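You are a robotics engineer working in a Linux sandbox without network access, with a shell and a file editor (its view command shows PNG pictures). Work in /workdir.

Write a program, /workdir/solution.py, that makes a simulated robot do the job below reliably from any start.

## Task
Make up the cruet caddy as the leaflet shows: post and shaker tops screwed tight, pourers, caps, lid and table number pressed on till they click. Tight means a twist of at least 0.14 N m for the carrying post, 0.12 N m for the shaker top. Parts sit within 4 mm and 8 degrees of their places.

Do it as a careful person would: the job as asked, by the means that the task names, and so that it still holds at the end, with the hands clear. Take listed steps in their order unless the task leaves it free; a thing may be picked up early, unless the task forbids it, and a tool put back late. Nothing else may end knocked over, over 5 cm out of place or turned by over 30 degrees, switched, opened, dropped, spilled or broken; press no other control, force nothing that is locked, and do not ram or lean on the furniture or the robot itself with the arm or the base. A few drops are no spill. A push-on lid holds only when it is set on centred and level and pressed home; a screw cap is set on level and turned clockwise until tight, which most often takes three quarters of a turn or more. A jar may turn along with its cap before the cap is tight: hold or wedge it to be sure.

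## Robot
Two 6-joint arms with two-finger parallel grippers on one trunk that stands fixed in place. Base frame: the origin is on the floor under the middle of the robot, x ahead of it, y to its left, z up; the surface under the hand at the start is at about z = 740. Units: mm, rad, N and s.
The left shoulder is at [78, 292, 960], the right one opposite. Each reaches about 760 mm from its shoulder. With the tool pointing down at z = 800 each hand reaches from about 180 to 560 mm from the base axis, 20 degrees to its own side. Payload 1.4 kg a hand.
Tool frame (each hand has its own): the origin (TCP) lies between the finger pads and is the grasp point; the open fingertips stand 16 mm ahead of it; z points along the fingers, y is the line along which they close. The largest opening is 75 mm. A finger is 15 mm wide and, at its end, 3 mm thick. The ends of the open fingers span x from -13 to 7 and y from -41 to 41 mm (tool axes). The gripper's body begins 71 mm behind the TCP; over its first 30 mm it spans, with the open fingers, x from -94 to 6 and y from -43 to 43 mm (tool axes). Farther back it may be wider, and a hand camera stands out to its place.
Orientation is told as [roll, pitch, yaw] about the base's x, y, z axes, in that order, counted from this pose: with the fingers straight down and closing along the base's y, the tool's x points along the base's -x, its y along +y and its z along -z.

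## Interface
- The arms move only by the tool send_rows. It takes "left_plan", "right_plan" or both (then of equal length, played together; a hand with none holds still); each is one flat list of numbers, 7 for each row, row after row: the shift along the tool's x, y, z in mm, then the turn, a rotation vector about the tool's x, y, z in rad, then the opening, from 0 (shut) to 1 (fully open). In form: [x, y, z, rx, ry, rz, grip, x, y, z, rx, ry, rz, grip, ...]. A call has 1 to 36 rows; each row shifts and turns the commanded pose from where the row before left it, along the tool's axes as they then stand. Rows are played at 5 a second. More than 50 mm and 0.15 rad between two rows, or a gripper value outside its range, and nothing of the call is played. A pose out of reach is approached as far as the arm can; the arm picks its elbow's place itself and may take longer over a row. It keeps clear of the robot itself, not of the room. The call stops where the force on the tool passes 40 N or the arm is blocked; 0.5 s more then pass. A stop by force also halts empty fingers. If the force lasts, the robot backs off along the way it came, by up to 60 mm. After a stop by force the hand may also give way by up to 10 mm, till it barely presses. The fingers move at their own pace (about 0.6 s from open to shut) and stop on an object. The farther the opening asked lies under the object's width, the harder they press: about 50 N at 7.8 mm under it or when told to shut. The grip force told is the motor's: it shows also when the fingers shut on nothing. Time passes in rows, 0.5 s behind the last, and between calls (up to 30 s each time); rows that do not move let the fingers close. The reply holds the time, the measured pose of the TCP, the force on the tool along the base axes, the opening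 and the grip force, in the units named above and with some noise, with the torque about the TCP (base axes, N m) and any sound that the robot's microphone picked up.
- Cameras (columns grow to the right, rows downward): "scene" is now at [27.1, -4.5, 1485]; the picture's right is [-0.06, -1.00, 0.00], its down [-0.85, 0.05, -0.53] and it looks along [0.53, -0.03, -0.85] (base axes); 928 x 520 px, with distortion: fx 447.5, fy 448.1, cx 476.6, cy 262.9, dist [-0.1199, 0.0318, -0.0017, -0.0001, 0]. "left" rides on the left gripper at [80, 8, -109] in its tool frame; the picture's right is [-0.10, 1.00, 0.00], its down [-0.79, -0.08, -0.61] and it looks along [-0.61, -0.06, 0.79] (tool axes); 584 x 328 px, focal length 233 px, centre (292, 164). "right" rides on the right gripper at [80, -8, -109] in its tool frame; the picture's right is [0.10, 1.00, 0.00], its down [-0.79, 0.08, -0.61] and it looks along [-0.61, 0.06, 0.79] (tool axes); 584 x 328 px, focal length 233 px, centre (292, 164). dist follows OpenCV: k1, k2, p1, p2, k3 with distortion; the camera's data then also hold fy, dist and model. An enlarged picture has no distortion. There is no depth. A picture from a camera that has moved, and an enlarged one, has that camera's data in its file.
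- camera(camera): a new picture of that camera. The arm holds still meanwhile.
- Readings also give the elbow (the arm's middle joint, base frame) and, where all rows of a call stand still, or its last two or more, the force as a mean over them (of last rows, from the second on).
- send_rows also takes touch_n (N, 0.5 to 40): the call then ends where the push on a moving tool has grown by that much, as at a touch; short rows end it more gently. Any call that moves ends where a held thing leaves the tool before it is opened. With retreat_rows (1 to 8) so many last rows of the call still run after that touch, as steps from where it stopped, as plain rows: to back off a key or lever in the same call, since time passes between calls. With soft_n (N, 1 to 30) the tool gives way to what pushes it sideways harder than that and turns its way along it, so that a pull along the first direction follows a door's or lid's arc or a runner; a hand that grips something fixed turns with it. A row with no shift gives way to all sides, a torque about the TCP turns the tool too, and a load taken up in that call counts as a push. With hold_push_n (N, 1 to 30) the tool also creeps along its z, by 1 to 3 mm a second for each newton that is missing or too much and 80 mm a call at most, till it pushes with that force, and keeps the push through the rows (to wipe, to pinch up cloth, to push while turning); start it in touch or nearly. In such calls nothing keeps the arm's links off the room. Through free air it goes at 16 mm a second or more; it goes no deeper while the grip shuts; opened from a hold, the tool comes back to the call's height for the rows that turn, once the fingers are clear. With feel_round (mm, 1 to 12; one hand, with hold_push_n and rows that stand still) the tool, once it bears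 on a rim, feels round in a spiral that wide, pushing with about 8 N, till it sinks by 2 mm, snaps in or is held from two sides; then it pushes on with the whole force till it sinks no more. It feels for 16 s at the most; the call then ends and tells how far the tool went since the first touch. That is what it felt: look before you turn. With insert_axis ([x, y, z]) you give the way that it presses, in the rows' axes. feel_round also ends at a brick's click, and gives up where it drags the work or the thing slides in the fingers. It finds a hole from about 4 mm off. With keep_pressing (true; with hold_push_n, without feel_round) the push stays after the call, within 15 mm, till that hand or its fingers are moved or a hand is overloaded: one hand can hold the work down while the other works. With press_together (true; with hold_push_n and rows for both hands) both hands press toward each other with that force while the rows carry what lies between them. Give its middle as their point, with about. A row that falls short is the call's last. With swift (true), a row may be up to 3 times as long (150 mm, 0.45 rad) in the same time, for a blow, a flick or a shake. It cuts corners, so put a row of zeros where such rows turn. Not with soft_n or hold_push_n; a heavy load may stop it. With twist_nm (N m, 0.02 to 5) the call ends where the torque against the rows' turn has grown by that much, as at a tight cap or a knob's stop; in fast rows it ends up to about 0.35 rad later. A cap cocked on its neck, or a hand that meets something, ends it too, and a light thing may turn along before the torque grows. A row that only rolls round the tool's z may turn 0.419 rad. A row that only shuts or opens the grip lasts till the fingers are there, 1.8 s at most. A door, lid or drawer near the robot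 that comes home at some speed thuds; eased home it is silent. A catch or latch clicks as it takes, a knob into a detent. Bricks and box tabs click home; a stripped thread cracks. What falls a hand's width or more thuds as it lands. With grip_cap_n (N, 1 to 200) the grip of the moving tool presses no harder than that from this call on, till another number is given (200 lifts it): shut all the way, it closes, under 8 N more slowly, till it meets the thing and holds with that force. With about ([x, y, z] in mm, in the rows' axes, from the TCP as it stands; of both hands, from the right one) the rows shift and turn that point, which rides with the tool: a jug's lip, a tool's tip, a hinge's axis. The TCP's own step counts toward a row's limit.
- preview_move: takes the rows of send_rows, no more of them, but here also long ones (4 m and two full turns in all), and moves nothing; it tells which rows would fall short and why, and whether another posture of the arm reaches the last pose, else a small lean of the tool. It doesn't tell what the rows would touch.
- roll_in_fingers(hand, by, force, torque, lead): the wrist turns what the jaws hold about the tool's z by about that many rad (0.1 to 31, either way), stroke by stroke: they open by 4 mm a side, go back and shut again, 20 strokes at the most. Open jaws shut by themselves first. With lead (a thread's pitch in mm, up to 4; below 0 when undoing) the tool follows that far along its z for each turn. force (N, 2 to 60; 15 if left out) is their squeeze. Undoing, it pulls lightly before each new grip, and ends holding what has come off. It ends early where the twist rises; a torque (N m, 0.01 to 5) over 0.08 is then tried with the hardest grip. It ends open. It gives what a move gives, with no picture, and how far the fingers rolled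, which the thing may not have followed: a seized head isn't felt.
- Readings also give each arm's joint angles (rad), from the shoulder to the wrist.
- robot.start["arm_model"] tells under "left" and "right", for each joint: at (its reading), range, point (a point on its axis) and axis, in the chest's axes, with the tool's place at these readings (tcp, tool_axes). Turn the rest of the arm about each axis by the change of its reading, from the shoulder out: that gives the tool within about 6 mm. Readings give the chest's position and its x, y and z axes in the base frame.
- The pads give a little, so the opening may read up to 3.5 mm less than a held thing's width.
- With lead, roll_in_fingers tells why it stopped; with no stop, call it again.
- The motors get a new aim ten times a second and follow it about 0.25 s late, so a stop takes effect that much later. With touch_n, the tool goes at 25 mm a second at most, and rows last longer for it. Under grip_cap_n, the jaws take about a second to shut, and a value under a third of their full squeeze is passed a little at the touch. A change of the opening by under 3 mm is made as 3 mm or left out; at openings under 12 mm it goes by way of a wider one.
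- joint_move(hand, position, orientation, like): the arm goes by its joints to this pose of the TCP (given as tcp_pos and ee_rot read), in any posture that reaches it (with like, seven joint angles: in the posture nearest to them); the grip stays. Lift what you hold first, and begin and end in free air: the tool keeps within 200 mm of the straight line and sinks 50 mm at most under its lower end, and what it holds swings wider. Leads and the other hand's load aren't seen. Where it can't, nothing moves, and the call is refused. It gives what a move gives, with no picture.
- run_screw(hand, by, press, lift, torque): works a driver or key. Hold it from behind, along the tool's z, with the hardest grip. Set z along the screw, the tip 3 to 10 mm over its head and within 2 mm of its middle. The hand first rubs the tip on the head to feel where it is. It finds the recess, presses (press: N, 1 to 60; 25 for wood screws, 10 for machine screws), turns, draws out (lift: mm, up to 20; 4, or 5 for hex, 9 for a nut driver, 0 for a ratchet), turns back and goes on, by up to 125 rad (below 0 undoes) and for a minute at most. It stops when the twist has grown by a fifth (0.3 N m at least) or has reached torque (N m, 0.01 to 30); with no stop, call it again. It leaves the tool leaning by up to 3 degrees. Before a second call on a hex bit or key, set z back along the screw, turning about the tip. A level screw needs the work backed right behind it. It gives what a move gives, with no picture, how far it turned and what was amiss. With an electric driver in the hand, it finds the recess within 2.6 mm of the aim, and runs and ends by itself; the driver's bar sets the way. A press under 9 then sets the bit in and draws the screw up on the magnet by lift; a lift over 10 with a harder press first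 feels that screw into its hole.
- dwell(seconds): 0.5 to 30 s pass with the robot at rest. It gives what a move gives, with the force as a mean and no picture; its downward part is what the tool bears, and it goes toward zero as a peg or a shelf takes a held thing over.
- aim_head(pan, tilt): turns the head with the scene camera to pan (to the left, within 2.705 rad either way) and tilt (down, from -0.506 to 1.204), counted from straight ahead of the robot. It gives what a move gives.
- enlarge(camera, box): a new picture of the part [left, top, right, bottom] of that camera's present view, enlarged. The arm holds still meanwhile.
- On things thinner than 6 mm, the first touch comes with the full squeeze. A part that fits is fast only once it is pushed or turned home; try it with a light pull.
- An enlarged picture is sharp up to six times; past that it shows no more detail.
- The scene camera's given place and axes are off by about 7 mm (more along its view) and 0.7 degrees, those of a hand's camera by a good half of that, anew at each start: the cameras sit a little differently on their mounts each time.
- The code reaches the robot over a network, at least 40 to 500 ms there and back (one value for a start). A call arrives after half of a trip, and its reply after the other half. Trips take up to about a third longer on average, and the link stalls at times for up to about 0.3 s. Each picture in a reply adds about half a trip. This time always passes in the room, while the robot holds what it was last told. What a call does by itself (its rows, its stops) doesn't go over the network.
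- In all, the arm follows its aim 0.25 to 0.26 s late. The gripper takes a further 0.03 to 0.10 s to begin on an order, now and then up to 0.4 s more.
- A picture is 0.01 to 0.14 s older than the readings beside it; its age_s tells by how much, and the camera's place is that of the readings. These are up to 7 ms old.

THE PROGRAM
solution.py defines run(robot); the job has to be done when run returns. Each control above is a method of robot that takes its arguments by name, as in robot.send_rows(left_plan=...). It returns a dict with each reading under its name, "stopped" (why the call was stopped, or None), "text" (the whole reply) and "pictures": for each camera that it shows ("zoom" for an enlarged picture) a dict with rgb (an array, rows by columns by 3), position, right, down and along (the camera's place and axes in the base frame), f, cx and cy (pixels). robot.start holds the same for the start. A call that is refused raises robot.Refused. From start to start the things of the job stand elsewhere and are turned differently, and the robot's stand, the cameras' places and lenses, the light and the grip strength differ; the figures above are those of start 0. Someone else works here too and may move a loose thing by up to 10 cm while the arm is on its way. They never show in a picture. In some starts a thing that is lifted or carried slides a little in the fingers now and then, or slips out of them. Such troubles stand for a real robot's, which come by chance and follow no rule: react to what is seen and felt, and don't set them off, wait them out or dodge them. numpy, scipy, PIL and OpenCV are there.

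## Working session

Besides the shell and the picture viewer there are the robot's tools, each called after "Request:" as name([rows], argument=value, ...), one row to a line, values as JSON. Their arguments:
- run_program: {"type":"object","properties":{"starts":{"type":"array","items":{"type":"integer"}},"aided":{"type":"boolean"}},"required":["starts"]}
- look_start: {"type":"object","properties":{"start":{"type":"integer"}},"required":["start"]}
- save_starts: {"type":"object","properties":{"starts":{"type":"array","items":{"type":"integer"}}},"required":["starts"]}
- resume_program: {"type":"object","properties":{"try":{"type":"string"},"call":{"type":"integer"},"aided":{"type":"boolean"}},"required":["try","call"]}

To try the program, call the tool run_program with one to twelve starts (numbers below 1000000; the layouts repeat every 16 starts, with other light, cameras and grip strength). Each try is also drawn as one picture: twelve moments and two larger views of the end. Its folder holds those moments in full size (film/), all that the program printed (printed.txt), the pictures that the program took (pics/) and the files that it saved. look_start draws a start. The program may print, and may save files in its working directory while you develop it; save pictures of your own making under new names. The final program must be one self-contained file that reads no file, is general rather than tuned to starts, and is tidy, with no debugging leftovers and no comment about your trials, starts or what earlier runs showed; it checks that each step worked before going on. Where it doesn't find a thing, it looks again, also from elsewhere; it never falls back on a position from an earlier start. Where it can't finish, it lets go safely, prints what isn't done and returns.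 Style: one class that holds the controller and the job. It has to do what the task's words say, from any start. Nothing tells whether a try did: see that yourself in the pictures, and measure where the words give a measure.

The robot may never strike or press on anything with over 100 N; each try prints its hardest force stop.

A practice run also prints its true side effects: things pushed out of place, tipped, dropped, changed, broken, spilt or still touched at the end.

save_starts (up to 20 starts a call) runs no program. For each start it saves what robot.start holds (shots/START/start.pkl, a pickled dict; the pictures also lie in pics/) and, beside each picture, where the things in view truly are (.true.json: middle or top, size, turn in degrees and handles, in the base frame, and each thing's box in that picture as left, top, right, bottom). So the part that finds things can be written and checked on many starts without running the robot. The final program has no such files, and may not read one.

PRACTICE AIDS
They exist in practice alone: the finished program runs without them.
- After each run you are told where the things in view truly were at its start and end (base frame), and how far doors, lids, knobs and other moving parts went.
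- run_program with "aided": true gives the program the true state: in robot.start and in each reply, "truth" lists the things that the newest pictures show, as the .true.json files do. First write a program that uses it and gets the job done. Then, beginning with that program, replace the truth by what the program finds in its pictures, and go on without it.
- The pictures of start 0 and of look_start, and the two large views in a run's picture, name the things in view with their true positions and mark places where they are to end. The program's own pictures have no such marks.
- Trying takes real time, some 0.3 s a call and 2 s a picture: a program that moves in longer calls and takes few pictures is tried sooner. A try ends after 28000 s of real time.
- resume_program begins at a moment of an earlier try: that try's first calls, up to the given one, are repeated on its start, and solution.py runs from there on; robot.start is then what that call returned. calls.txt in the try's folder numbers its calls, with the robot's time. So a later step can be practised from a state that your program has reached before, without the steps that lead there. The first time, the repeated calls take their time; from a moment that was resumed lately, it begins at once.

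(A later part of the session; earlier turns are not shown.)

```bash
cd /workdir; uniq -c runs/066_start122/printed.txt | head -60; grep -n "" runs/066_start122/calls.txt | sed -n '1000,1400p' | grep -v "camera\|enlarge\|aim_head" | cut -c1-170 | head -150
```

```text
      1 pourer 2: the right arm did not get where it was going
      1 the vinegar does not sit in its place
      1 pourer 2: the pourer 2 is not where it was
      1 the pourer 2 does not sit in its place
      1 pourer 2: the pourer 2 is not where it was
      1 pourer 2: no hand can bring the pourer 2 to its place
      3 no free approach for the right arm
      2 pourer 2: no hand can bring the pourer 2 to its place
      3 no free approach for the right arm
      2 pourer 2: no hand can bring the pourer 2 to its place
      3 no free approach for the right arm
      2 pourer 2: no hand can bring the pourer 2 to its place
     57 no free approach for the right arm
      1 no hand can bring the pourer 2 to its place
      3 no free approach for the right arm
      1 no hand can bring the pourer 2 to its place
      3 no free approach for the right arm
      1 no hand can bring the pourer 2 to its place
      3 no free approach for the right arm
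      2 pourer 2: no hand can bring the pourer 2 to its place
      3 no free approach for the right arm
      2 pourer 2: no hand can bring the pourer 2 to its place
      3 no free approach for the right arm
      2 pourer 2: no hand can bring the pourer 2 to its place
      3 no free approach for the right arm
      2 pourer 2: no hand can bring the pourer 2 to its place
      3 no free approach for the right arm
      2 pourer 2: no hand can bring the pourer 2 to its place
     57 no free approach for the right arm
      1 Not done: pourer 2, cap 1, cap 2, salt, pot, pepper, top 1, top 2, lid
1001:1001 1411.1 s send_rows
1002:1002 1412.2 s send_rows
1003:1003 1413.4 s dwell
1009:1009 1416.3 s send_rows
1010:1010 1417.2 s send_rows
1011:1011 1418.0 s send_rows
1012:1012 1418.9 s send_rows
1013:1013 1419.8 s send_rows
1014:1014 1420.7 s send_rows
1015:1015 1421.6 s send_rows
1016:1016 1422.5 s send_rows
1017:1017 1423.3 s send_rows
1018:1018 1424.2 s send_rows
1019:1019 1425.1 s send_rows
1020:1020 1426.0 s send_rows
1021:1021 1427.5 s send_rows
1022:1022 1428.9 s send_rows
1023:1023 1431.6 s send_rows
1024:1024 1432.5 s send_rows
1025:1025 1433.6 s dwell
1031:1031 1437.1 s send_rows
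1032:1032 1439.0 s send_rows
1033:1033 1439.9 s send_rows
1034:1034 1440.7 s send_rows
1035:1035 1442.0 s dwell
1041:1041 1444.8 s send_rows
1042:1042 1445.7 s send_rows
1043:1043 1446.6 s send_rows
1044:1044 1447.5 s send_rows
1045:1045 1448.4 s send_rows
1046:1046 1449.2 s send_rows
1047:1047 1450.1 s send_rows
1048:1048 1451.0 s send_rows
1049:1049 1451.9 s send_rows
1050:1050 1452.8 s send_rows
1051:1051 1453.6 s send_rows
1052:1052 1454.5 s send_rows
1053:1053 1455.5 s send_rows
1054:1054 1457.4 s send_rows
1055:1055 1459.2 s send_rows
1056:1056 1460.1 s send_rows
1057:1057 1461.3 s dwell
1063:1063 1464.8 s send_rows
1064:1064 1465.9 s send_rows
1065:1065 1467.1 s dwell
1071:1071 1469.9 s send_rows
1072:1072 1470.7 s send_rows
1073:1073 1471.6 s send_rows
1074:1074 1472.5 s send_rows
1075:1075 1473.4 s send_rows
1076:1076 1474.3 s send_rows
1077:1077 1475.1 s send_rows
1078:1078 1476.0 s send_rows
1079:1079 1476.9 s send_rows
1080:1080 1477.8 s send_rows
1081:1081 1478.7 s send_rows
1082:1082 1480.4 s send_rows
1083:1083 1482.3 s send_rows
1084:1084 1483.2 s send_rows
1085:1085 1484.3 s dwell
1091:1091 1487.9 s send_rows
1092:1092 1488.8 s send_rows
1093:1093 1489.7 s send_rows
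1094:1094 1490.9 s dwell
1100:1100 1493.7 s send_rows
1101:1101 1494.6 s send_rows
1102:1102 1495.5 s send_rows
1103:1103 1496.3 s send_rows
1104:1104 1497.2 s send_rows
1105:1105 1498.1 s send_rows
1106:1106 1499.0 s send_rows
1107:1107 1499.9 s send_rows
1108:1108 1500.7 s send_rows
1109:1109 1501.6 s send_rows
1110:1110 1502.5 s send_rows
1111:1111 1504.2 s send_rows
1112:1112 1506.0 s send_rows
1113:1113 1506.9 s send_rows
1114:1114 1508.6 s send_rows
1115:1115 1509.5 s send_rows
1116:1116 1510.7 s dwell
1122:1122 1513.2 s send_rows
1123:1123 1514.1 s send_rows
1124:1124 1515.0 s send_rows
1125:1125 1515.9 s send_rows
1126:1126 1516.8 s send_rows
1127:1127 1517.6 s send_rows
1128:1128 1518.5 s send_rows
1129:1129 1519.4 s send_rows
1130:1130 1520.3 s send_rows
1131:1131 1521.1 s send_rows
1132:1132 1522.0 s send_rows
1133:1133 1523.9 s send_rows
1134:1134 1525.8 s send_rows
1135:1135 1526.9 s send_rows
1136:1136 1528.0 s send_rows
1137:1137 1529.9 s send_rows
1138:1138 1530.8 s send_rows
1139:1139 1531.7 s send_rows
1140:1140 1532.5 s send_rows
1141:1141 1533.4 s send_rows
1142:1142 1534.3 s send_rows
1143:1143 1535.5 s dwell
1149:1149 1538.3 s send_rows
1150:1150 1539.2 s send_rows
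1151:1151 1540.1 s send_rows
1152:1152 1540.9 s send_rows
1153:1153 1541.8 s send_rows
1154:1154 1542.7 s send_rows
1155:1155 1543.6 s send_rows
1156:1156 1544.5 s send_rows
1157:1157 1545.3 s send_rows
1158:1158 1546.2 s send_rows
1159:1159 1547.1 s send_rows
1160:1160 1548.0 s send_rows
1161:1161 1548.8 s send_rows
1162:1162 1549.7 s send_rows
1163:1163 1550.6 s send_rows
1164:1164 1552.1 s send_rows
1165:1165 1554.0 s send_rows
1166:1166 1555.0 s send_rows
1167:1167 1556.2 s dwell
1173:1173 1559.3 s send_rows
1174:1174 1561.3 s send_rows
1175:1175 1562.2 s send_rows
1176:1176 1563.1 s send_rows
1177:1177 1564.0 s send_rows
1178:1178 1564.8 s send_rows
1179:1179 1565.7 s send_rows
1180:1180 1566.9 s dwell
1186:1186 1569.8 s send_rows
1187:1187 1570.7 s send_rows
1188:1188 1571.5 s send_rows
1189:1189 1572.4 s send_rows
1190:1190 1573.3 s send_rows
1191:1191 1574.2 s send_rows
1192:1192 1575.0 s send_rows
1193:1193 1575.9 s send_rows
1194:1194 1576.8 s send_rows
1195:1195 1577.7 s send_rows
1196:1196 1578.6 s send_rows
1197:1197 1579.4 s send_rows
1198:1198 1580.3 s send_rows
1199:1199 1581.2 s send_rows
1200:1200 1582.9 s send_rows
1201:1201 1584.7 s send_rows
1202:1202 1585.6 s send_rows
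1203:1203 1586.7 s send_rows
1204:1204 1588.6 s send_rows
1205:1205 1589.5 s send_rows
```

```bash
cd /workdir; cat src/j_skills.py src/m_job.py
```

```text
    # ---- Taking and setting down --------------------------------------------------------------

    def hover_near(self, hand, target, points):
        """A roomy pose with a free straight way to the target, from which the points are seen if possible."""
        self.target = target
        ups, backs = np.array(list(product((0, 15, 30, 50, 75, 105, 140, 180), (0, 25, 50, 80)))).T
        hovers = shift(np.outer(ups, Z)) @ target @ shift(np.outer(backs, -Z))
        gaps, need = self.room(hand, hovers), min(self.room(hand, target[None])[0] - 2, 4)
        blockers = [thing for thing in self.things.values() if thing.hand is None]
        seen = np.array([in_sight(self.hand_view(hand, hover), points, blockers).mean() for hover in hovers])
        costs = (way_length(hovers, target) / 100 - 2 * seen + 4 * np.maximum(1 - gaps / 22, 0)
                 + 0.6 * self.unease(hand, hovers))
        for i in np.argsort(costs):
            if gaps[i] > 6 and self.room(hand, straight(hovers[i], target)).min() > need:
                return hovers[i]
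        raise Setback(f"no free approach for the {hand} arm")

    def withdraw(self, hand):
        """Backs the hand away from what it has worked on."""
        tool = self.tool(hand)
        try:
            self.glide(hand, self.hover_near(hand, tool, carry(tool, [3 * FINGERTIP * Z])), 10.0)
        except Setback:
            self.edge_away(hand)

    def lost(self, thing, how):
        """The setback when a thing is not met where it was thought to be; a loose part has to be found anew."""
        if thing.name in SEATS and not (thing.hand or thing.base):
            self.forget(thing)
        return Setback(how)

    def reach(self, hand, thing, grasp, opening, point=PINCH):
        """Brings the tool to a pose at a thing, by sight; stops short where the thing has moved."""
        arm, planned = self.arms[hand], thing.pose @ grasp
        target = lambda: thing.pose @ grasp
        if not thing.hand:
            self.park(OTHER[hand])
        arm.opening = min(opening, FULLY_OPEN)
        marks = carry(thing.pose, thing.shape.rim + unit(thing.shape.rim - thing.shape.middle) * 3)
        self.travel(hand, self.hover_near(hand, planned, marks))
        self.see_landmarks(self.picture(hand), ("block", "stand"))
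        if thing.name in self.handled and thing.lead < np.inf:
            self.look_anew(hand, thing)
        for short, margin in ((12, 20), (0, 8)):
            if self.locate(self.close_up(hand, [thing], margin), thing) is False and not (
                    self.look_anew(hand, thing) or self.locate(self.close_up("scene", [thing], margin), thing, (0,))):
                raise self.lost(thing, f"the {thing.name} is not where it was")
            if way_length(planned, target()) > 45:
                return False
            back = self.tool(hand)[:3, 3] - target()[:3, 3]
            self.glide(hand, shift(unit(back) * min(short, np.linalg.norm(back))) @ target(), 6.0 + short / 1.5)
        self.settle(hand, target(), point, 0.9)
        return True

    def grip(self, hand, thing):
        opening = self.arms[hand].opening
        self.set_opening(hand, 0)
        if not 1.3 < self.arms[hand].width < self.width_at(hand, thing) + 7:
            self.set_opening(hand, opening)
            raise self.lost(thing, f"the fingers missed the {thing.name}")

    def attach(self, hand, thing):
        """Notes that the pads hold a thing and have centred it; too wide an opening tells that it is still askew."""
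        tool = self.tool(hand)
        slopes = in_axes(tool).T @ (self.thing_slopes(thing) - lever(tool, thing.pose) @ self.tool_slopes(hand))
        held = inverse(tool) @ thing.pose
        pinch = shift(held[:3, 3] + held[:3, 2] * np.dot(PINCH - held[:3, 3], held[:3, 2]) if is_turned(thing)
                      else PINCH - held[:3, 1] * np.dot(PINCH - held[:3, 3], held[:3, 1]))
        across = unit(Y - held[:3, 2] * held[1, 2]) if is_turned(thing) else held[:3, 1] * np.sign(held[1, 1])
        askew = max(self.arms[hand].width - self.width_at(hand, thing) - 0.5, 0) / 10
        centring = np.r_[-pinch[1, 3] * Y, unit(np.cross(across, Y)) * max(angle_between(across, Y) - askew, 0)]
        thing.hand, thing.base, thing.in_hand = hand, None, nudged(pinch, centring) @ inverse(pinch) @ held
        to_origin = lever(pinch, held)
        thing.gripped = self.arms[hand].width
        rocking = 1.5 if may_rock(thing) else 0.6
        noise = spread(np.array([0.7, 0.3, 0.7]) + 3 * askew, np.array([rocking, 1.2, rocking]) + 18 * askew)
        self.redefine(thing.name, to_origin @ np.diag([1, 0, 1, 0, 1, 0]) @ lever(held, pinch) @ slopes,
                      to_origin @ noise @ to_origin.T)
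        thing.pose, self.arms[hand].held = self.thing_pose(thing), thing
        thing.riders += [self.things.pop(rider.name).name for rider in self.stack_on(thing)[1:]]

    def take(self, thing, move):
        """Picks a thing up and looks how it sits in the fingers."""
        hand = move.hand
        if self.reach(hand, thing, move.pick, girth(thing.shape, move.pick) + 18):
            self.handled.add(thing.name)
            thing.rest = thing.pose
            self.grip(hand, thing)
            self.attach(hand, thing)
            self.glide(hand, shift(26 * Z) @ self.tool(hand), 6.0)
            self.locate(self.close_up(hand, [thing]), thing)

    def shove(self, thing, move):
        """Moves a thing over the table with the shut fingertips: from behind it or, after a dip, by its top."""
        hand, force = move.hand, -5.0 * Z * bool(move.dip)
        if self.reach(hand, thing, move.pick, 0, FINGERTIP * Z):
            self.handled.add(thing.name)
            for step in -move.dip * Z, move.stroke:
                self.glide(hand, shift(step) @ self.tool(hand), 3.0, force=force)
            thing.pose = shift(move.slide) @ thing.pose
            self.unsettle(thing, 8)
            self.glide(hand, shift(10 * Z - 6 * unit(move.slide) * (not move.dip)) @ self.tool(hand), 6.0)
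            self.withdraw(hand)
            if not self.locate(self.close_up(hand, [thing], 40), thing):
                self.forget(thing)

    def drag(self, block, slide):
        """Draws the empty block over the table by its stud."""
        stud, (grasps, _, costs) = shift(self.seats["post"].place * [1, 1, 0]), pressing_poses(BLOCK_TOP + 2.5)
        ends = shift([0 * slide, slide]) @ block.pose @ stud
        hand, index, spin = self.best_contact(block, ends, grasps, costs, np.full(len(grasps), 26.0))
        if self.reach(hand, block, stud @ spin @ grasps[index], 26.0):
            self.grip(hand, block)
            start = self.tool(hand)
            self.glide(hand, shift(slide) @ start, 4.0)
            self.ease(hand)
            block.pose = shift((self.tool(hand) - start)[:3, 3] * [1, 1, 0]) @ block.pose
            self.jostle(block, spread([4, 4, 0], [0, 0, 5]))
            self.set_opening(hand, 26.0)
            self.withdraw(hand)
        self.take_stock(["block"])

    def hand_over(self, thing, move):
        """Holds the load out and has the other hand take it."""
        giver, taker = move.hand, OTHER[move.hand]
        self.travel(giver, move.goal @ move.grasp)
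        self.see_landmarks(self.picture(giver))
        self.locate(self.close_up(giver, [thing]), thing, (1, 4, 12))
        if self.reach(taker, thing, move.onward, girth(thing.shape, move.onward) + 18):
            self.grip(taker, thing)
            self.attach(taker, thing)
            self.arms[giver].held = None
            self.set_opening(giver, self.arms[giver].width + 22)
            self.withdraw(giver)
            self.locate(self.close_up(taker, [thing]), thing, (1, 4, 12))
        self.park(OTHER[thing.hand])

    def let_go(self, hand, pose, noise, base=None):
        """Opens the fingers, notes the load at rest and backs away."""
        arm = self.arms[hand]
        thing, arm.held = arm.held, None
        self.ease(hand)
        self.set_opening(hand, arm.width + 11)
        self.put(thing.name, pose, noise, base)
        while thing.riders:
            self.put_on_seat(thing.riders.pop(0))
        self.withdraw(hand)

    def put_down(self, thing, goal):
        """Sets the load down on the table; one that slants comes to lie."""
        hand = thing.hand
        above = lambda gap: shift(gap * Z) @ goal @ inverse(thing.in_hand)
        self.travel(hand, self.hover_near(hand, above(20), goal[None, :3, 3]))
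        self.see_landmarks(self.picture(hand))
        self.locate(self.close_up(hand, [thing]), thing, (1, 4, 12))
        self.glide(hand, above(20))
        self.glide(hand, above(6), 6.0)
        self.lower(hand, above(-9), PINCH, 0)
        pose = shift((thing.pose[:3, 3] - goal[:3, 3]) * [1, 1, 0]) @ goal
        size = 2.0
        if 0.05 < abs(pose[2, 2]) < 0.95:
            spot = shift(carry(pose, thing.shape.middle) * [1, 1, 0]) @ turn(Z, heading(pose[:3, 2]))
            pose, size = spot @ resting(thing.kind, LYING), 6.0
        self.let_go(hand, pose, spread([size, size, 0.1], [0.05, 0.05, 1.5 * size]))

    # ---- Fitting ------------------------------------------------------------------------------

    def look_at_fit(self, thing, base, cameras, sizes):
        """Corrects the poses of a load and of what it is to sit on; tells how many of the cameras saw both."""
        self.see_landmarks(self.picture(thing.hand))
        seen, both = [], 0
        for camera in cameras:
            if camera == OTHER[thing.hand]:
                self.see_landmarks(self.picture(camera))
            shown, margin = ([thing], 15) if base.name == "block" else ([thing, base], 8)
            view = self.close_up(camera, shown, margin)
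            seen.append(self.locate(view, base, (0, 3)))
            both += bool(self.locate(view, thing, sizes) and seen[-1])
        if False in seen and True not in seen:
            raise Setback(f"the {base.name} is not where it was")
        return both

    def witness(self, thing, base):
        """Brings the free hand's camera to where it sees a load and its place from the side, if it can."""
        hand, foot = OTHER[thing.hand], thing.pose[:3, 3]
        ray = unit(foot - self.whole_view(thing.hand).pose[:3, 3])
        blockers = [other for other in self.blockers(self.cameras[hand]) if other.name != hand + " fingers"]

        def worth(tool):
            view = self.hand_view(hand, tool)
            sight = foot - view.pose[:3, 3]
            shares = [len(contour(view, part, blockers, 1.0)[0]) / (len(contour(view, part, (), 1.0)[0]) + 20)
                      for part in (thing, base)]
            return np.prod(shares) * np.linalg.norm(np.cross(unit(sight), ray)) / (np.linalg.norm(sight) + 200)

        tools = np.concatenate([self.viewpoints(hand, foot, ranges, 45)[:30] for ranges in ((100, 250), (250, 420))])
        try:
            if len(tools):
                self.travel(hand, max(tools, key=worth))
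        except Setback as setback:
            print(setback)
        self.hand = thing.hand

    def hook_in(self, thing, rim):
        """Dips one corner of a flat load, which is over its slot's rim, slides it to the slot's end and levels it."""
        hand, half = thing.hand, thing.shape.rim[:, 0].max()

        def tool(end, lean, inset, height):
            return (shift(height * Z) @ rim @ shift(end * (half - inset) * X) @ turn(Y, end * lean)
                    @ shift(-end * half * X) @ inverse(thing.in_hand))

        obstacles = [other for other in self.things.values() if other is not thing]
        choices = list(product((-1, 1), (0.17, 0.11, 0.0)))
        dips = np.array([tool(*choice, 4, -8) for choice in choices])
        costs = self.pose_costs(hand, dips, thing.gripped, obstacles, 12.0)
        end, lean = choices[(np.minimum(costs, 99) - 40 * np.array(choices)[:, 1]).argmin()]
        inset, depth, corner = 24 * lean, 60 * lean, carry(thing.in_hand, end * half * X)
        self.glide(hand, tool(end, lean, inset, 4), 6.0)
        self.settle(hand, tool(end, lean, inset, 3.5), corner)
        if self.lower(hand, tool(end, lean, inset, -depth), corner, 5) > 2.5:
            return False
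        at_end, level = tool(end, lean, -8 * lean, -depth), tool(end, 0, -4 * lean, -0.7 * depth)
        reply = self.follow(hand, np.concatenate([straight(self.tool(hand), at_end), straight(at_end, level)]), 3.0)
        return reply[hand + "_force"][2] < 13

    def sink(self, thing, home):
        """Lowers the load from just over its rim, with a light push where it sticks; tells how far it stays up."""
        hand, entry, foot = thing.hand, self.seats[thing.name].entry, thing.in_hand[:3, 3]
        above = lambda gap: shift(gap * Z) @ home @ inverse(thing.in_hand)
        if is_turned(thing):
            self.settle(hand, above(entry + 3.5), foot)
        elif not self.hook_in(thing, shift(entry * Z) @ home):
            return entry
        for steered in (5 * is_turned(thing), 0, 0):
            left = self.lower(hand, above(-2), foot, steered) - 2
            if self.clicked or left < min(entry - 4, 4):
                break
            self.press(hand, foot, 6)
            if left + step_between(thing.pose, home)[2] < 1.5:
                break
        return left

    def insert(self, thing, goal):
        """Brings the load over its place and lowers it, trying round about till it goes in."""
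        hand, seat = thing.hand, self.seats[thing.name]
        base, cameras = self.things[seat.base], [hand, "scene"]
        place = inverse(base.pose) @ goal
        above = lambda gap: shift((seat.entry + gap) * Z) @ base.pose @ place @ inverse(thing.in_hand)
        marks = carry(goal, sunflower(8, 25, 35) + (seat.entry + 3) * Z)
        self.travel(hand, self.hover_near(hand, above(14), marks))
        self.look_at_fit(thing, base, cameras, (1, 4, 12))
        self.glide(hand, above(14))
        for count, (along, across) in enumerate(PECKS[:max(len(PECKS) - 3 * len(self.shunned), 4)]):
            self.glide(hand, above(5), 6.0)
            self.settle(hand, above(5), thing.in_hand[:3, 3], 1.5)
            if (self.look_at_fit(thing, base, cameras, (0.5, 4, 12)) < 2 or count) and len(cameras) == 2:
                self.witness(thing, base)
                cameras.append(OTHER[hand])
                self.look_at_fit(thing, base, cameras[::-1], (0.5, 4, 12))
            doubtful = thing.pose[:3, 3] - self.whole_view(hand).pose[:3, 3] if is_turned(thing) else goal[:3, 1]
            doubtful = unit(doubtful * [1, 1, 0])
            left = self.sink(thing, shift(along * doubtful + across * np.cross(Z, doubtful)) @ base.pose @ place)
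            if self.clicked or is_turned(thing) and left < min(seat.entry - 4, 4):
                return
            self.ease(hand)
            if left < seat.entry - 2:
                self.jostle(self.things["block"], BLOCK_SLIDE)
                self.look_at_fit(thing, base, cameras, (2, 5, 12))
                off = self.offset(thing)
                if off[2, 3] < min(0.45 * seat.entry, 7) and angle_between(off[:3, 2], Z) < 10 * DEG:
                    return
            self.glide(hand, shift(max(above(5)[2, 3] - self.tool(hand)[2, 3], 5) * Z) @ self.tool(hand), 4.0)
            self.jostle(self.things["block"], BLOCK_SLIDE)
        raise Setback(f"the {thing.name} does not go in")

    def set_in_place(self, thing, goal):
        """Puts the load in its place, and presses it home if the grip can."""
        hand, seat = thing.hand, self.seats[thing.name]
        place = inverse(self.things[seat.base].pose) @ goal
        seat.turned, seat.fast = 0.0, False
        self.insert(thing, goal)
        if thing.kind in PRESSES and not self.clicked:
            self.press(hand, thing.in_hand[:3, 3], PRESSES[thing.kind][0])
        self.jostle(self.things["block"], BLOCK_SLIDE)
        self.let_go(hand, self.things[seat.base].pose @ place, spread([0.8, 0.8, 1.0], 1.5), seat.base)

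    def put_on_seat(self, name):
        """Notes a part in its place, as far down as it has been screwed."""
        seat, (pitch, length) = self.seats[name], THREADS.get(KINDS[name], (0, 0))
        sunk = np.clip(seat.turned * pitch / (2 * np.pi), 0, length)
        return self.put(name, self.seat_pose(name, self.things) @ shift(-sunk * Z), spread(1.5, 2), seat.base)

    def offset(self, thing):
        """A part's pose as told from its seat."""
        return inverse(self.seat_pose(thing.name, self.things)) @ thing.pose

    def sits(self, thing, slack=1.0):
        off, lowest = self.offset(thing), -THREADS.get(thing.kind, (0, 0))[1] - 4
        place, lean = off[:3, 3] / slack, angle_between(off[:3, 2], Z) / slack
        return np.hypot(*place[:2]) < 5 and lowest < place[2] < 5 and lean < 9 * DEG

    def inspect(self, thing):
        """Checks by sight, from up to three sides, that a part sits in its place.

        If not, the part under it is checked first. The lowest that is amiss is a loose part again, unless it is fast.
        A part that may be on its thread would lift what it sits on, so screwing has to tell about that one.
        """
        seat, seen = self.seats[thing.name], []
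        for side in range(3):
            if side:
                points = carry(thing.pose, thing.shape.rim + 5 * unit(thing.shape.rim - thing.shape.middle))
                self.go_to_see(points, np.ones(len(points)), (60, 200))
            self.see_landmarks(self.picture(self.hand))
            for camera in self.hand, "scene":
                seen.append(self.locate(self.close_up(camera, [thing], 15), thing, (0, 4, 12)))
            if True in seen[-2:] and self.sits(thing):
                return
        gone = False in seen and True not in seen
        if thing.base in SEATS and (gone or not self.sits(thing)):
            self.inspect(self.things[thing.base])
        if gone:
            self.forget(thing)
        elif self.sits(thing):
            return
        elif seat.fast:
            self.put_on_seat(thing.name)
        elif thing.kind in THREADS and not seat.turned and self.sits(thing, 3.0):
            if thing.base in SEATS:
                self.put_on_seat(thing.base)
            self.put_on_seat(thing.name)
            return
        else:
            thing.base = None
            for rider in self.stack_on(thing)[1:]:
                self.put_on_seat(rider.name)
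        raise Setback(f"the {thing.name} does not sit in its place")

    def press_home(self, thing, gripped):
        """Presses a part that sits loose till it clicks: with the fingertips, or gripped anew."""
        if gripped:
            grasps, costs = standing_grasps(thing.kind)
            points, openings = np.tile(PINCH, (len(grasps), 1)), girth(thing.shape, grasps) + 12
        else:
            grasps, points, costs = pressing_poses(PRESSES[thing.kind][1])
            openings = np.full(len(grasps), PRESSES[thing.kind][2])
        hand, index, spin = self.best_contact(thing, thing.pose[None], grasps, costs, openings, 25.0)
        grasp, point, opening = spin @ grasps[index], points[index], openings[index]
        if not self.reach(hand, thing, shift((0 if gripped else 4) * Z) @ grasp, opening, point):
            raise Setback(f"the {thing.name} has moved")
        if gripped:
            self.grip(hand, thing)
        else:
            self.lower(hand, shift(-8 * Z) @ thing.pose @ grasp, point, 3)
        self.press(hand, point, 32)
        self.ease(hand)
        self.set_opening(hand, opening)
        self.jostle(self.things["block"], BLOCK_SLIDE)
        self.withdraw(hand)

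    # ---- The job ------------------------------------------------------------------------------

    def bring(self, name, plan):
        """Moves a part as the plan says, step by step, till it is in its place or the plan is content."""
        for count in range(12):
            if count == 0 or name not in self.things or not self.things[name].hand:
                self.take_stock([name])
            if name not in self.things:
                self.seats[name].misses += 1
                if name in self.handled:
                    return self.inspect(self.put_on_seat(name))
                raise Setback(f"the {name} is not to be found")
            thing, move = self.things[name], plan(name)
            if move is None:
                return
            if move.cost > 200:
                raise Setback(f"no hand can bring the {name} to its place")
            if move.to == "shove":
                self.shove(thing, move)
            elif not thing.hand:
                self.take(thing, move)
            elif move.to == "hand":
                self.hand_over(thing, move)
            elif move.to == "table":
                self.put_down(thing, move.goal)
            else:
                return self.set_in_place(thing, move.goal)
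        raise Setback(f"the {name} did not get to its place")

    def unload(self, thing):
        """Sets the load down on a free spot, or else where it came from."""
        move = self.best_stopover(thing, self.holds(thing, self.things), self.things)
        self.put_down(thing, move.goal if move.cost < np.inf else thing.rest)

    def recover(self, keep_load=False):
        """Takes the push off, lets go of what needn't be held and parks both hands."""
        self.floor = TABLE
        for hand, arm in [*self.arms.items()] * 3:
            try:
                if arm.held or not self.is_parked(hand):
                    self.ease(hand)
                    if arm.held and not keep_load:
                        self.unload(arm.held)
                    if not arm.held and arm.opening < arm.width:
                        self.set_opening(hand, arm.width + 11)
                    self.park(hand)
            except (Setback, self.robot.Refused) as setback:
                print(setback)

    def is_fast(self, name):
        return self.seats[name].fast or KINDS[name] not in {**THREADS, **PRESSES}

    def supports(self, name):
        """The parts under one, from the block up."""
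        base = self.seats[name].base
        return [*self.supports(base), base] if base in SEATS else []

    def recheck(self, name):
        """Looks with the head whether a part is still in its place, and more closely if it seems not."""
        if self.is_seated(name):
            thing = self.things[name]
            if self.locate(self.close_up("scene", [thing], 15), thing, (0, 3)) is False or not self.sits(thing):
                self.attempt(self.inspect, thing)

    def advance(self, name, count):
        """Brings a part to its place, or screws or presses it if it is there, and looks at it."""
        self.task, self.target = name, None
        if not self.is_seated(name):
            self.bring(name, self.next_move)
        elif not self.is_fast(name) and KINDS[name] in THREADS:
            self.screw(self.things[name])
        elif not self.is_fast(name):
            self.press_home(self.things[name], gripped=count % 3 == 0)
        self.inspect(self.things[name])

    def mount(self, name):
        """Does all for one part, trying again in another way after a setback; a part under it may be mounted anew."""
        self.shunned, hand, keep_load = [], self.hand, False
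        for count in range(10):
            if self.seats[name].misses > 3 and not self.is_seated(name):
                break
            for support in self.supports(name):
                if not self.is_seated(support):
                    self.recover()
                    if not self.mount(support):
                        return False
            try:
                if count in (3, 7) and not any(arm.held for arm in self.arms.values()):
                    self.take_stock(["block"])
                    self.calibrate(hand)
                self.advance(name, count)
                if self.is_fast(name):
                    self.seats[name].done = True
                    return True
            except (Setback, self.robot.Refused) as setback:
                print(f"{name}: {setback}")
                hand, keep_load = self.hand, not keep_load
                if self.target is not None:
                    self.shunned.append(self.target)
                self.recover(keep_load or RESTS.get(KINDS[name]) == ())
                for support in self.supports(name):
                    self.recheck(support)
                if self.is_seated(name) and all(map(self.is_seated, self.supports(name))):
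                    self.attempt(self.inspect, self.things[name])
        self.recover()
        return self.is_seated(name)

    def attempt(self, step, *arguments):
        """Takes a step and tells whether it worked; if not, it says why and recovers."""
        try:
            step(*arguments)
            return True
        except (Setback, self.robot.Refused) as setback:
            print(setback)
            self.recover()
            return False

    def clear_corners(self):
        """Moves the empty block, and parts that the filled caddy would shut in, so that the hands get at everything."""
        block = self.things["block"]
        slide = self.best_drag(block) if len(self.stack_on(block)) == 1 else None
        if slide is not None:
            self.attempt(self.drag, block, slide)
        for name in self.seats:
            for _ in range(3):
                is_at_risk = name in self.things and self.early_move(name)
                if not is_at_risk or self.attempt(self.bring, name, self.early_move):
                    break

    def work_through(self):
        """Takes the leaflet's steps in their order, as far as each part gets to its place."""
        for step in STEPS:
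            for name in self.arrange([name for name in step if not self.seats[name].done]):
                if not self.mount(name):
                    return

    def review(self):
        """Looks whether all that was done still holds."""
        self.attempt(self.take_stock, ["block"])
        for name, seat in self.seats.items():
            self.recheck(name)
            seat.done = seat.done and self.is_seated(name)
            self.recover()

    def make_up(self):
        for _ in range(3):
            if self.attempt(self.survey):
                break
        undone = list(self.seats)
        for _ in range(2):
            if undone and "block" in self.things:
                self.clear_corners()
                self.work_through()
                self.recover()
                self.review()
                undone = [name for name, seat in self.seats.items() if not seat.done]
        print("Not done: " + ", ".join(undone) if undone else "The caddy is made up.")
```

```bash
cd /workdir; cat tmp/track.py; ls runs/066_start122 runs/066_start122/film; grep -n "" runs/066_start122/calls.txt | sed -n '1205,1400p' | grep -v "send_rows$\|dwell$\|camera$\|enlarge$\|aim_head$" | head -20; grep -v "send_rows$\|dwell$\|camera$\|enlarge$\|aim_head$" runs/066_start122/calls.txt | head -20; cat src/g_motion.py
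```

```text
import sys,glob,json,cv2,numpy as np
run=glob.glob(f'/workdir/runs/{sys.argv[1].replace("_","_start")}')[0]; P=np.array(eval(sys.argv[2]),float); t0,t1=map(float,sys.argv[3:5]); R=float(sys.argv[5]) if len(sys.argv)>5 else 90
N=int(sys.argv[6]) if len(sys.argv)>6 else 24
T={int(l.split()[0]):float(l.split()[1]) for l in open(run+'/calls.txt')}
ims=[]
for f in sorted(glob.glob(run+'/pics/*.json'),key=lambda f:int(f.split('/')[-1].split('_')[0])):
    n=int(f.split('/')[-1].split('_')[0])
    if not t0<=T.get(n,-1)<=t1: continue
    j=json.load(open(f)); d=P-j['position']; z=d@j['along']
    if z<40: continue
    u=np.array([d@j['right'],d@j['down']])/z*j['f']+[j['cx'],j['cy']]; im=cv2.imread(f[:-4]+'png'); h,w=im.shape[:2]
    if not(0<u[0]<w and 0<u[1]<h): continue
    s=110/(R/z*j['f']); M=np.array([[s,0,110-s*u[0]],[0,s,110-s*u[1]]]); c=cv2.warpAffine(im,M,(220,220),flags=cv2.INTER_AREA)
    cv2.putText(c,f'{n} {T[n]:.0f}s z{z:.0f}',(3,14),0,.5,(0,255,255)); ims.append(c)
print(len(ims)); ims=[ims[int(i)] for i in np.unique(np.linspace(0,len(ims)-1,N).astype(int))]; ims+=[ims[0]*0]*(-len(ims)%6)
cv2.imwrite('/workdir/tmp/a.png',np.vstack([np.hstack(ims[i:i+6]) for i in range(0,len(ims),6)]))
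runs/066_start122:
calls.txt
film
film.png
pics
printed.txt
solution.py

runs/066_start122/film:
00_0s.png
01_75s.png
02_139s.png
03_257s.png
04_391s.png
05_607s.png
06_854s.png
07_1106s.png
08_1364s.png
09_1676s.png
10_2067s.png
11_2420s.png
    # ---- Moving -------------------------------------------------------------------------------

    def play(self, hand, aims, **options):
        """Sends the rows that take the arm's aim through these poses; a row that falls short counts as a stop."""
        arm = self.arms[hand]
        for part in np.array_split(within_reach(arm.side, np.array(aims)), (len(aims) + 35) // 36):
            steps = step_between(np.eye(4), inverse(np.array([arm.aim, *part[:-1]])) @ part)
            steps /= np.max([np.linalg.norm(steps[:, :3], axis=1) / 49.9, np.linalg.norm(steps[:, 3:], axis=1) / 0.149,
                             np.ones(len(steps))], 0)[:, None]
            rows = np.c_[steps, np.full(len(part), arm.opening / FULLY_OPEN)]
            reply = self.call("send_rows", **{hand + "_plan": rows.ravel().tolist()}, **options)
            if reply["stopped"]:
                arm.aim = arm.reading
                self.call("dwell", seconds=0.5)
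                break
            short = re.search(r"row (\d+):.*short by ([\d.]+) mm and ([\d.]+) rad", reply["text"])
            if short:
                reply["stopped"], steps = "out of reach", steps[:int(short[1])]
                missed = np.hypot(float(short[2]), 150 * float(short[3]))
                steps[-1] *= 1 - missed / max(np.linalg.norm(steps[-1] * ROW_WEIGHTS), missed, 0.1)
            for step in steps:
                arm.aim = arm.aim @ nudged(np.eye(4), step)
            if short:
                break
        if arm.held:
            self.mind_load(arm, arm.held)
        return reply

    def mind_load(self, arm, thing):
        """Tells from the opening whether the load is gone, or has slid down till the pads hold a thinner piece."""
        if arm.width < 1.3:
            arm.held = None
            dropped = self.put(thing.name, thing.rest, spread([3, 3, 0.3], [0.2, 0.2, 4]))
            dropped.lead = 0.0 if is_turned(thing) else np.inf
            raise Setback(f"the {thing.name} slipped out of the fingers")
        if is_turned(thing) and arm.width < thing.gripped - 2.5:
            holds = inverse(self.tool(thing.hand)) @ shift(np.outer(np.arange(60), -Z)) @ thing.pose
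            misses = np.abs(girth(thing.shape, inverse(holds)) - arm.width - 0.7)
            thing.in_hand, thing.gripped = holds[np.maximum(misses, 1.5).argmin()], arm.width
            thing.pose = self.thing_pose(thing)
            self.unsettle(thing, 4)
            raise Setback(f"the {thing.name} has slid in the fingers")

    def width_at(self, hand, thing):
        """How wide a thing is where a hand's pads are."""
        return float(girth(thing.shape, inverse(thing.pose) @ self.tool(hand)))

    def follow(self, hand, way, pace, force=np.zeros(3), **options):
        """Moves the true tool along a way, aiming ahead by the joints' friction and by a force to push with."""
        arm = self.arms[hand]
        readings = self.reading_for(hand, way)
        readings[0] = arm.reading
        readings = np.array([arm.reading, *paced(arm.side, readings, pace)])
        joints = stray_slopes(arm.side, readings)[..., :6]
        damped = np.linalg.pinv(joints * ROW_WEIGHTS[:, None], rcond=1e-3) * ROW_WEIGHTS
        leads = [damped[0] @ step_between(arm.reading, arm.aim)]
        for slopes, step in zip(damped[1:], step_between(readings[:-1], readings[1:])):
            leads.append(np.clip(leads[-1] + 5 * slopes @ step, -FRICTION, FRICTION))
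        aims = bent(arm.side, readings, leads + leads_for_push(arm.side, readings, PINCH, force))[1:]
        reply = self.play(hand, aims, **options)
        if len(aims) > 3 and not (force.any() or options or reply["stopped"]):
            miss = step_between(readings[-1], arm.reading)
            arm.aim = nudged(arm.aim, miss * np.clip(way_length(readings[-1], arm.reading) / 6, 0.3, 1))
        return reply

    def glide(self, hand, target, pace=14.0, **options):
        return self.follow(hand, straight(self.tool(hand), target), pace, **options)

    def settle(self, hand, target, point=np.zeros(3), within=0.6, askew=DEG):
        """Corrects the tool's place till a point of its frame is where the target pose wants it."""
        arm = self.arms[hand]
        for _ in range(5):
            step = step_between(self.tool(hand) @ shift(point), target @ shift(point))
            if np.linalg.norm(step[:3] * [1, 1, 0.4]) < within and np.linalg.norm(step[3:]) < askew:
                return
            step[3:] *= np.linalg.norm(step[3:]) > 0.5 * DEG and way_length(arm.reading, arm.aim) < 12
            self.play(hand, [nudged(arm.aim @ shift(point), step) @ shift(-point)])

    def lower(self, hand, target, point, steered):
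        """Steps down to the target, steering over the first mm, till it bears; tells the height that is left."""
        arm = self.arms[hand]
        gap = lambda: step_between(self.tool(hand) @ shift(point), target @ shift(point))
        height, sunk, least, push = -gap()[2], 0.0, 5.0, 0.0
        while -gap()[2] > 0.7 and sunk - (height + gap()[2]) < 6:
            step = gap() * 0.7 * (height + gap()[2] < steered)
            step[3:] = 0
            step[2] = -1.5 if height + gap()[2] < steered + 3 else -2.5
            sunk -= step[2]
            reply = self.play(hand, [nudged(arm.aim, step)])
            push = reply[hand + "_force"][2]
            least = min(least, push)
            if reply["stopped"] or push > max(least, 0) + 9:
                break
        return FLEX * max(push - 8, 0) - gap()[2]

    def bear(self, hand, rest, point, force):
        """Eases the aim to where a point of the tool, held at a reading, pushes with a force."""
        arm = self.arms[hand]
        aim = bent(arm.side, rest, leads_for_push(arm.side, rest, point, force))
        return self.play(hand, straight(arm.aim, aim)[1:])

    def ease(self, hand):
        """Takes the push off."""
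        self.bear(hand, self.arms[hand].reading, PINCH, np.zeros(3))

    def press(self, hand, point, most):
        """Pushes straight down, ever harder till it clicks, and eases off."""
        arm = self.arms[hand]
        rest = arm.reading
        for force in np.arange(6, most + 10, 4):
            if self.clicked:
                break
            reply = self.bear(hand, rest, point, -force * Z)
            if reply["stopped"] or reply[hand + "_force"][2] > most or way_length(rest, arm.reading) > 14 + force:
                break
        self.bear(hand, rest, point, np.zeros(3))

    def set_opening(self, hand, opening, **options):
        arm = self.arms[hand]
        arm.opening = float(np.clip(opening, 0, FULLY_OPEN))
        return self.play(hand, [arm.aim], **options)

    def room(self, hand, tools):
        """The gap from an arm and its load to everything else, at each pose; none beyond the arm's reach."""
        arm = self.arms[hand]
        centres, radii = arm_balls(arm.side, tools, max(arm.width, arm.opening))
        if arm.held:
            balls = shape_balls(arm.held.shape)
            centres = np.concatenate([centres, carry(tools @ arm.held.in_hand, balls[:, :3])], 1)
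            radii = np.r_[radii, balls[:, 3]]
        gaps = gap_to([thing for thing in self.things.values() if thing.hand != hand], centres, radii, 50.0)
        other = OTHER[hand]
        near, sizes = arm_balls(SIDES[other], self.tool(other)[None], self.arms[other].width)
        apart = gaps_between(centres[:, radii > 5], radii[radii > 5], near[0, sizes > 5], sizes[sizes > 5])
        gaps = np.min([gaps, (centres[..., 2] - radii).min(-1) - self.floor, apart - 12], 0)
        least = min(leeway(arm.side, arm.reading) - 0.02, 0)
        return np.where(leeway(arm.side, self.reading_for(hand, tools, 2)) > least, gaps, -np.inf)

    def unease(self, hand, tools):
        return awkwardness(SIDES[hand], self.reading_for(hand, tools, 2))

    def leg(self, hand, start, end):
        """The way between two poses; a load that is upright at both stays so."""
        arm = self.arms[hand]
        way = swing(arm.side, start, end)
        if arm.held and min((pose @ arm.held.in_hand)[2, 2] for pose in (start, end)) > 0.99:
            way[1:-1] = levelled(way[1:-1] @ arm.held.in_hand) @ inverse(arm.held.in_hand)
        return way

    def vias(self, hand, start, goal, margin):
        """Random free poses to go by: off the direct way, then off it with any load aslant, then near its ends."""
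        chosen = []
        for way, up, lean in ((self.leg(hand, start, goal), 260, 0.0), (swing(SIDES[hand], start, goal), 200, 0.3),
                              (np.array([start, goal]), 110, 0.5)):
            moves = self.random.uniform([-170, -110, 0, -lean, -lean, -0.6], [70, 110, up, lean, lean, 0.6], (150, 6))
            poses = nudged(way[self.random.integers(len(way), size=len(moves))], moves)
            chosen.append(poses[self.room(hand, poses) > margin + 4][:20])
        return np.concatenate(chosen)

    def find_way(self, hand, goal, margin):
        """The shortest way found that keeps the margin; near its ends and straight up from them it may keep less."""
        ends, load = np.array([self.tool(hand), goal]), self.arms[hand].held
        lifts, gaps = shift(np.outer([0, 30, 60, 100, 140, 190], Z)), self.room(hand, ends) - 1
        nodes = np.concatenate([lifts @ ends[0], lifts @ goal, self.vias(hand, *ends, margin)])
        lengths = way_length(nodes[:, None], nodes[None]) + 40 + 40 * self.unease(hand, nodes)
        if load and is_upright(load):
            lengths += 1000 * angle_between((nodes @ load.in_hand)[:, :3, 2], Z)
        lengths[:, self.room(hand, nodes) < min(margin, *gaps)] = 0
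        ways, last = {}, len(lifts)
        for _ in range(300):
            before = dijkstra(lengths, indices=0, return_predecessors=True)[1]
            if before[last] < 0:
                return None
            chain = [last]
            while chain[0] != 0:
                chain.insert(0, before[chain[0]])
            for i, j in zip(chain, chain[1:]):
                if (i, j) not in ways:
                    upward = i // last == j // last < 2
                    way = straight(nodes[i], nodes[j]) if upward else self.leg(hand, nodes[i], nodes[j])
                    way = ways[i, j] = way[1:]
                    needs = gaps[i // last] if upward else (gaps + 0.25 * way_length(way[:, None], ends)).min(1)
                    if not np.all(self.room(hand, way) > np.minimum(needs, margin)):
                        lengths[i, j] = lengths[j, i] = 0
                        break
            else:
                return np.concatenate([ends[:1]] + [ways[pair] for pair in zip(chain, chain[1:])])
        return None

    def edge_away(self, hand):
        """Moves a hand that is hemmed in to the roomiest pose nearby."""
        start = self.tool(hand)
        steps = self.random.uniform(-1, 1, (200, 6)) * [50, 50, 35, 0.15, 0.15, 0.15] + np.r_[15 * Z, 0 * Z]
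        ends = nudged(start, steps)
        worths = self.room(hand, ends) + 60 * np.minimum(leeway(SIDES[hand], self.reading_for(hand, ends, 2)), 0.3)
        need = min(self.room(hand, start[None])[0] - 1.5, 6)
        for end in ends[np.argsort(-worths)]:
            if self.room(hand, straight(start, end)).min() > need:
                return self.glide(hand, end, 6.0)

    def travel(self, hand, goal):
        """Goes to a pose by the roomiest way, slowly where it is narrow."""
        self.hand = hand
        for margin in (30, 20, 13, 8, 5):
            if margin < 15 and self.room(hand, self.tool(hand)[None])[0] < 15:
                self.edge_away(hand)
            way = self.find_way(hand, goal, margin)
            if way is not None:
                paces = self.room(hand, way[1:]) / (1.2 + overstretch(SIDES[hand], self.reading_for(hand, way[1:])))
                paces = np.clip(minimum_filter(paces, 5), 8, 26 if self.arms[hand].held else 40)
                if self.follow(hand, way, paces)["stopped"] or way_length(self.tool(hand), goal) > 40:
                    self.edge_away(hand)
                    raise Setback(f"the {hand} arm did not get where it was going")
                return
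        raise Setback(f"no free way for the {hand} arm")

    def is_parked(self, hand):
        return np.linalg.norm((self.arms[hand].reading - parked_tool(SIDES[hand]))[:3, 3]) < 40

    def park(self, hand):
        """Takes a hand aside, out of the head's view; a load stays upright."""
        home, load = parked_tool(SIDES[hand]), self.arms[hand].held
        if load and is_upright(load):
            homes = shift(home[:3, 3]) @ SPINS @ shift(-inverse(load.in_hand)[:3, 3]) @ inverse(load.in_hand)
            home = homes[leeway(SIDES[hand], homes).argmax()]
        if not self.is_parked(hand):
            self.travel(hand, nudged(home, self.stray(hand, home)))
```

```bash
cd /workdir; ./py tmp/track.py 066_start122 "[545,95,860]" 1425 1810 70 48
```

```text
Traceback (most recent call last):
  File "/workdir/tmp/track.py", line 2, in <module>
    run=glob.glob(f'/workdir/runs/{sys.argv[1].replace("_","_start")}')[0]; P=np.array(eval(sys.argv[2]),float); t0,t1=map(float,sys.argv[3:5]); R=float(sys.argv[5]) if len(sys.argv)>5 else 90
        ~~~~~~~~~~~~~~~~~~~~~~~~~~~~~~~~~~~~~~~~~~~~~~~~~~~~~~~~~~~~~~~^^^
IndexError: list index out of range
```

```bash
cd /workdir; ./py tmp/track.py 066_122 "[545,110,860]" 1425 1810 90 42; cat tmp/s121.py | head -40
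```

```text
109
import os; os.environ['MOCK']='1'
from lab import *
from mock import Mock
import re as RE
def scene(cls,start,end,placed):
    c=cls(Mock(1)); TT=[]
    for n,x,y,z,a in RE.findall(r'([a-z ]+) middle \[(\S+), (\S+), (\S+)\], turned (\S+) degrees',start):
        n=n.strip(); k=KIND[n]; TT.append(dict(name=n,centre=[float(x),float(y),float(z)],yaw=float(a),tilt=90 if k in('pourer','cap') else 0,foot_top_z=[744 if k in('menu','post') else 740]))
    for n,t in from_truth(TT).items(): c.put(n,t.pose,spread(.1,.1))
    c.put('block',shift([*end[:2],740])@turn(Z,end[2]*DEG),spread(.1,.1))
    c.put('leaflet',shift([740,c.things['block'].pose[1,3]-20,0])@turn(Z,-1.48)@resting('leaflet'),spread(1,1)); c.reading_for=lambda h,t,r=1:t.copy()
    y=[t.pose[1,3] for t in c.things.values()]; c.span=(min(y),max(y))
    for n in placed: c.put_on_seat(n); c.seats[n].done=c.seats[n].fast=True
    return c
S121="cruet caddy block middle [520.0, 241.0, 761.0], turned -174.0 degrees; ceramic oil cruet middle [516.0, 632.0, 796.0], turned 146.0 degrees; ceramic vinegar cruet middle [534.0, 441.0, 796.0], turned 150.0 degrees; salt shaker middle [211.0, 326.0, 771.0], turned -15.0 degrees; pepper shaker middle [328.0, 306.0, 771.0], turned -172.0 degrees; toothpick pot middle [319.0, 594.0, 774.0], turned -146.0 degrees; napkin pack middle [327.0, 218.0, 782.0], turned 173.0 degrees; tapas menu middle [575.0, 6.0, 806.0], turned -89.0 degrees; carrying post middle [458.0, -182.0, 818.0], turned -94.0 degrees; table number middle [264.0, -94.0, 752.0], turned 148.0 degrees; steel pourer middle [614.0, -265.0, 751.0], turned -130.0 degrees; pourer cap middle [338.0, -30.0, 747.0], turned -153.0 degrees; steel pourer middle [545.0, 111.0, 751.0], turned 162.0 degrees; pourer cap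 middle [460.0, 95.0, 747.0], turned -47.0 degrees; shaker top middle [398.0, 81.0, 749.0], turned 11.0 degrees; shaker top middle [444.0, 482.0, 749.0], turned 39.0 degrees"
S122="cruet caddy block middle [556.0, 156.0, 761.0], turned -86.0 degrees; ceramic oil cruet middle [342.0, 207.0, 796.0], turned 112.0 degrees; ceramic vinegar cruet middle [501.0, 407.0, 796.0], turned 120.0 degrees; salt shaker middle [386.0, 386.0, 771.0], turned -127.0 degrees; pepper shaker middle [459.0, 607.0, 771.0], turned 117.0 degrees; toothpick pot middle [505.0, 509.0, 774.0], turned -149.0 degrees; napkin pack middle [431.0, -140.0, 782.0], turned 40.0 degrees; tapas menu middle [594.0, -45.0, 806.0], turned -81.0 degrees; carrying post middle [567.0, -256.0, 818.0], turned -87.0 degrees; table number middle [292.0, -214.0, 752.0], turned 79.0 degrees; steel pourer middle [477.0, -63.0, 751.0], turned -178.0 degrees; pourer cap middle [714.0, -316.0, 747.0], turned 24.0 degrees; steel pourer middle [670.0, -96.0, 751.0], turned -174.0 degrees; pourer cap middle [412.0, 108.0, 747.0], turned -27.0 degrees; shaker top middle [365.0, 483.0, 749.0], turned -166.0 degrees; shaker top middle [620.0, 352.0, 749.0], turned 90.0 degrees"
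PL=['post','number','menu','napkins','oil','vinegar']
if __name__=='__main__':
  os.makedirs('/workdir/tmp/mock_start0',exist_ok=True); os.chdir('/workdir/tmp/mock_start0')
  c=scene(CruetCaddy,S121,(519,240,-174),PL); print(c.arrange(['pourer 1','pourer 2']),c.seats['pourer 1'].base)
  m=c.next_move('pourer 1'); t=c.things['pourer 1']; print(m.cost,m.to,m.hand,carry(m.pick,PINCH).round(1),tilt(t.pose@m.pick))
  t.hand='right'; c.arms['right'].held=t; t.gripped=5.5
  for a in (0,5,-5,15,-15,30,-30,45,-45,70,-70):
    t.in_hand=shift(PINCH)@turn(Y,a*DEG)@shift(-PINCH)@inverse(m.pick); t0=time.time(); b=c.next_move('pourer 1')
    print(a,round(b.cost,1),getattr(b,'to',None),b.cost<np.inf and (b.goal[:3,3].round(),round(np.degrees(np.arcsin(b.goal[2,2]))),tilt(b.goal@inverse(t.in_hand))),round(time.time()-t0,1))
```

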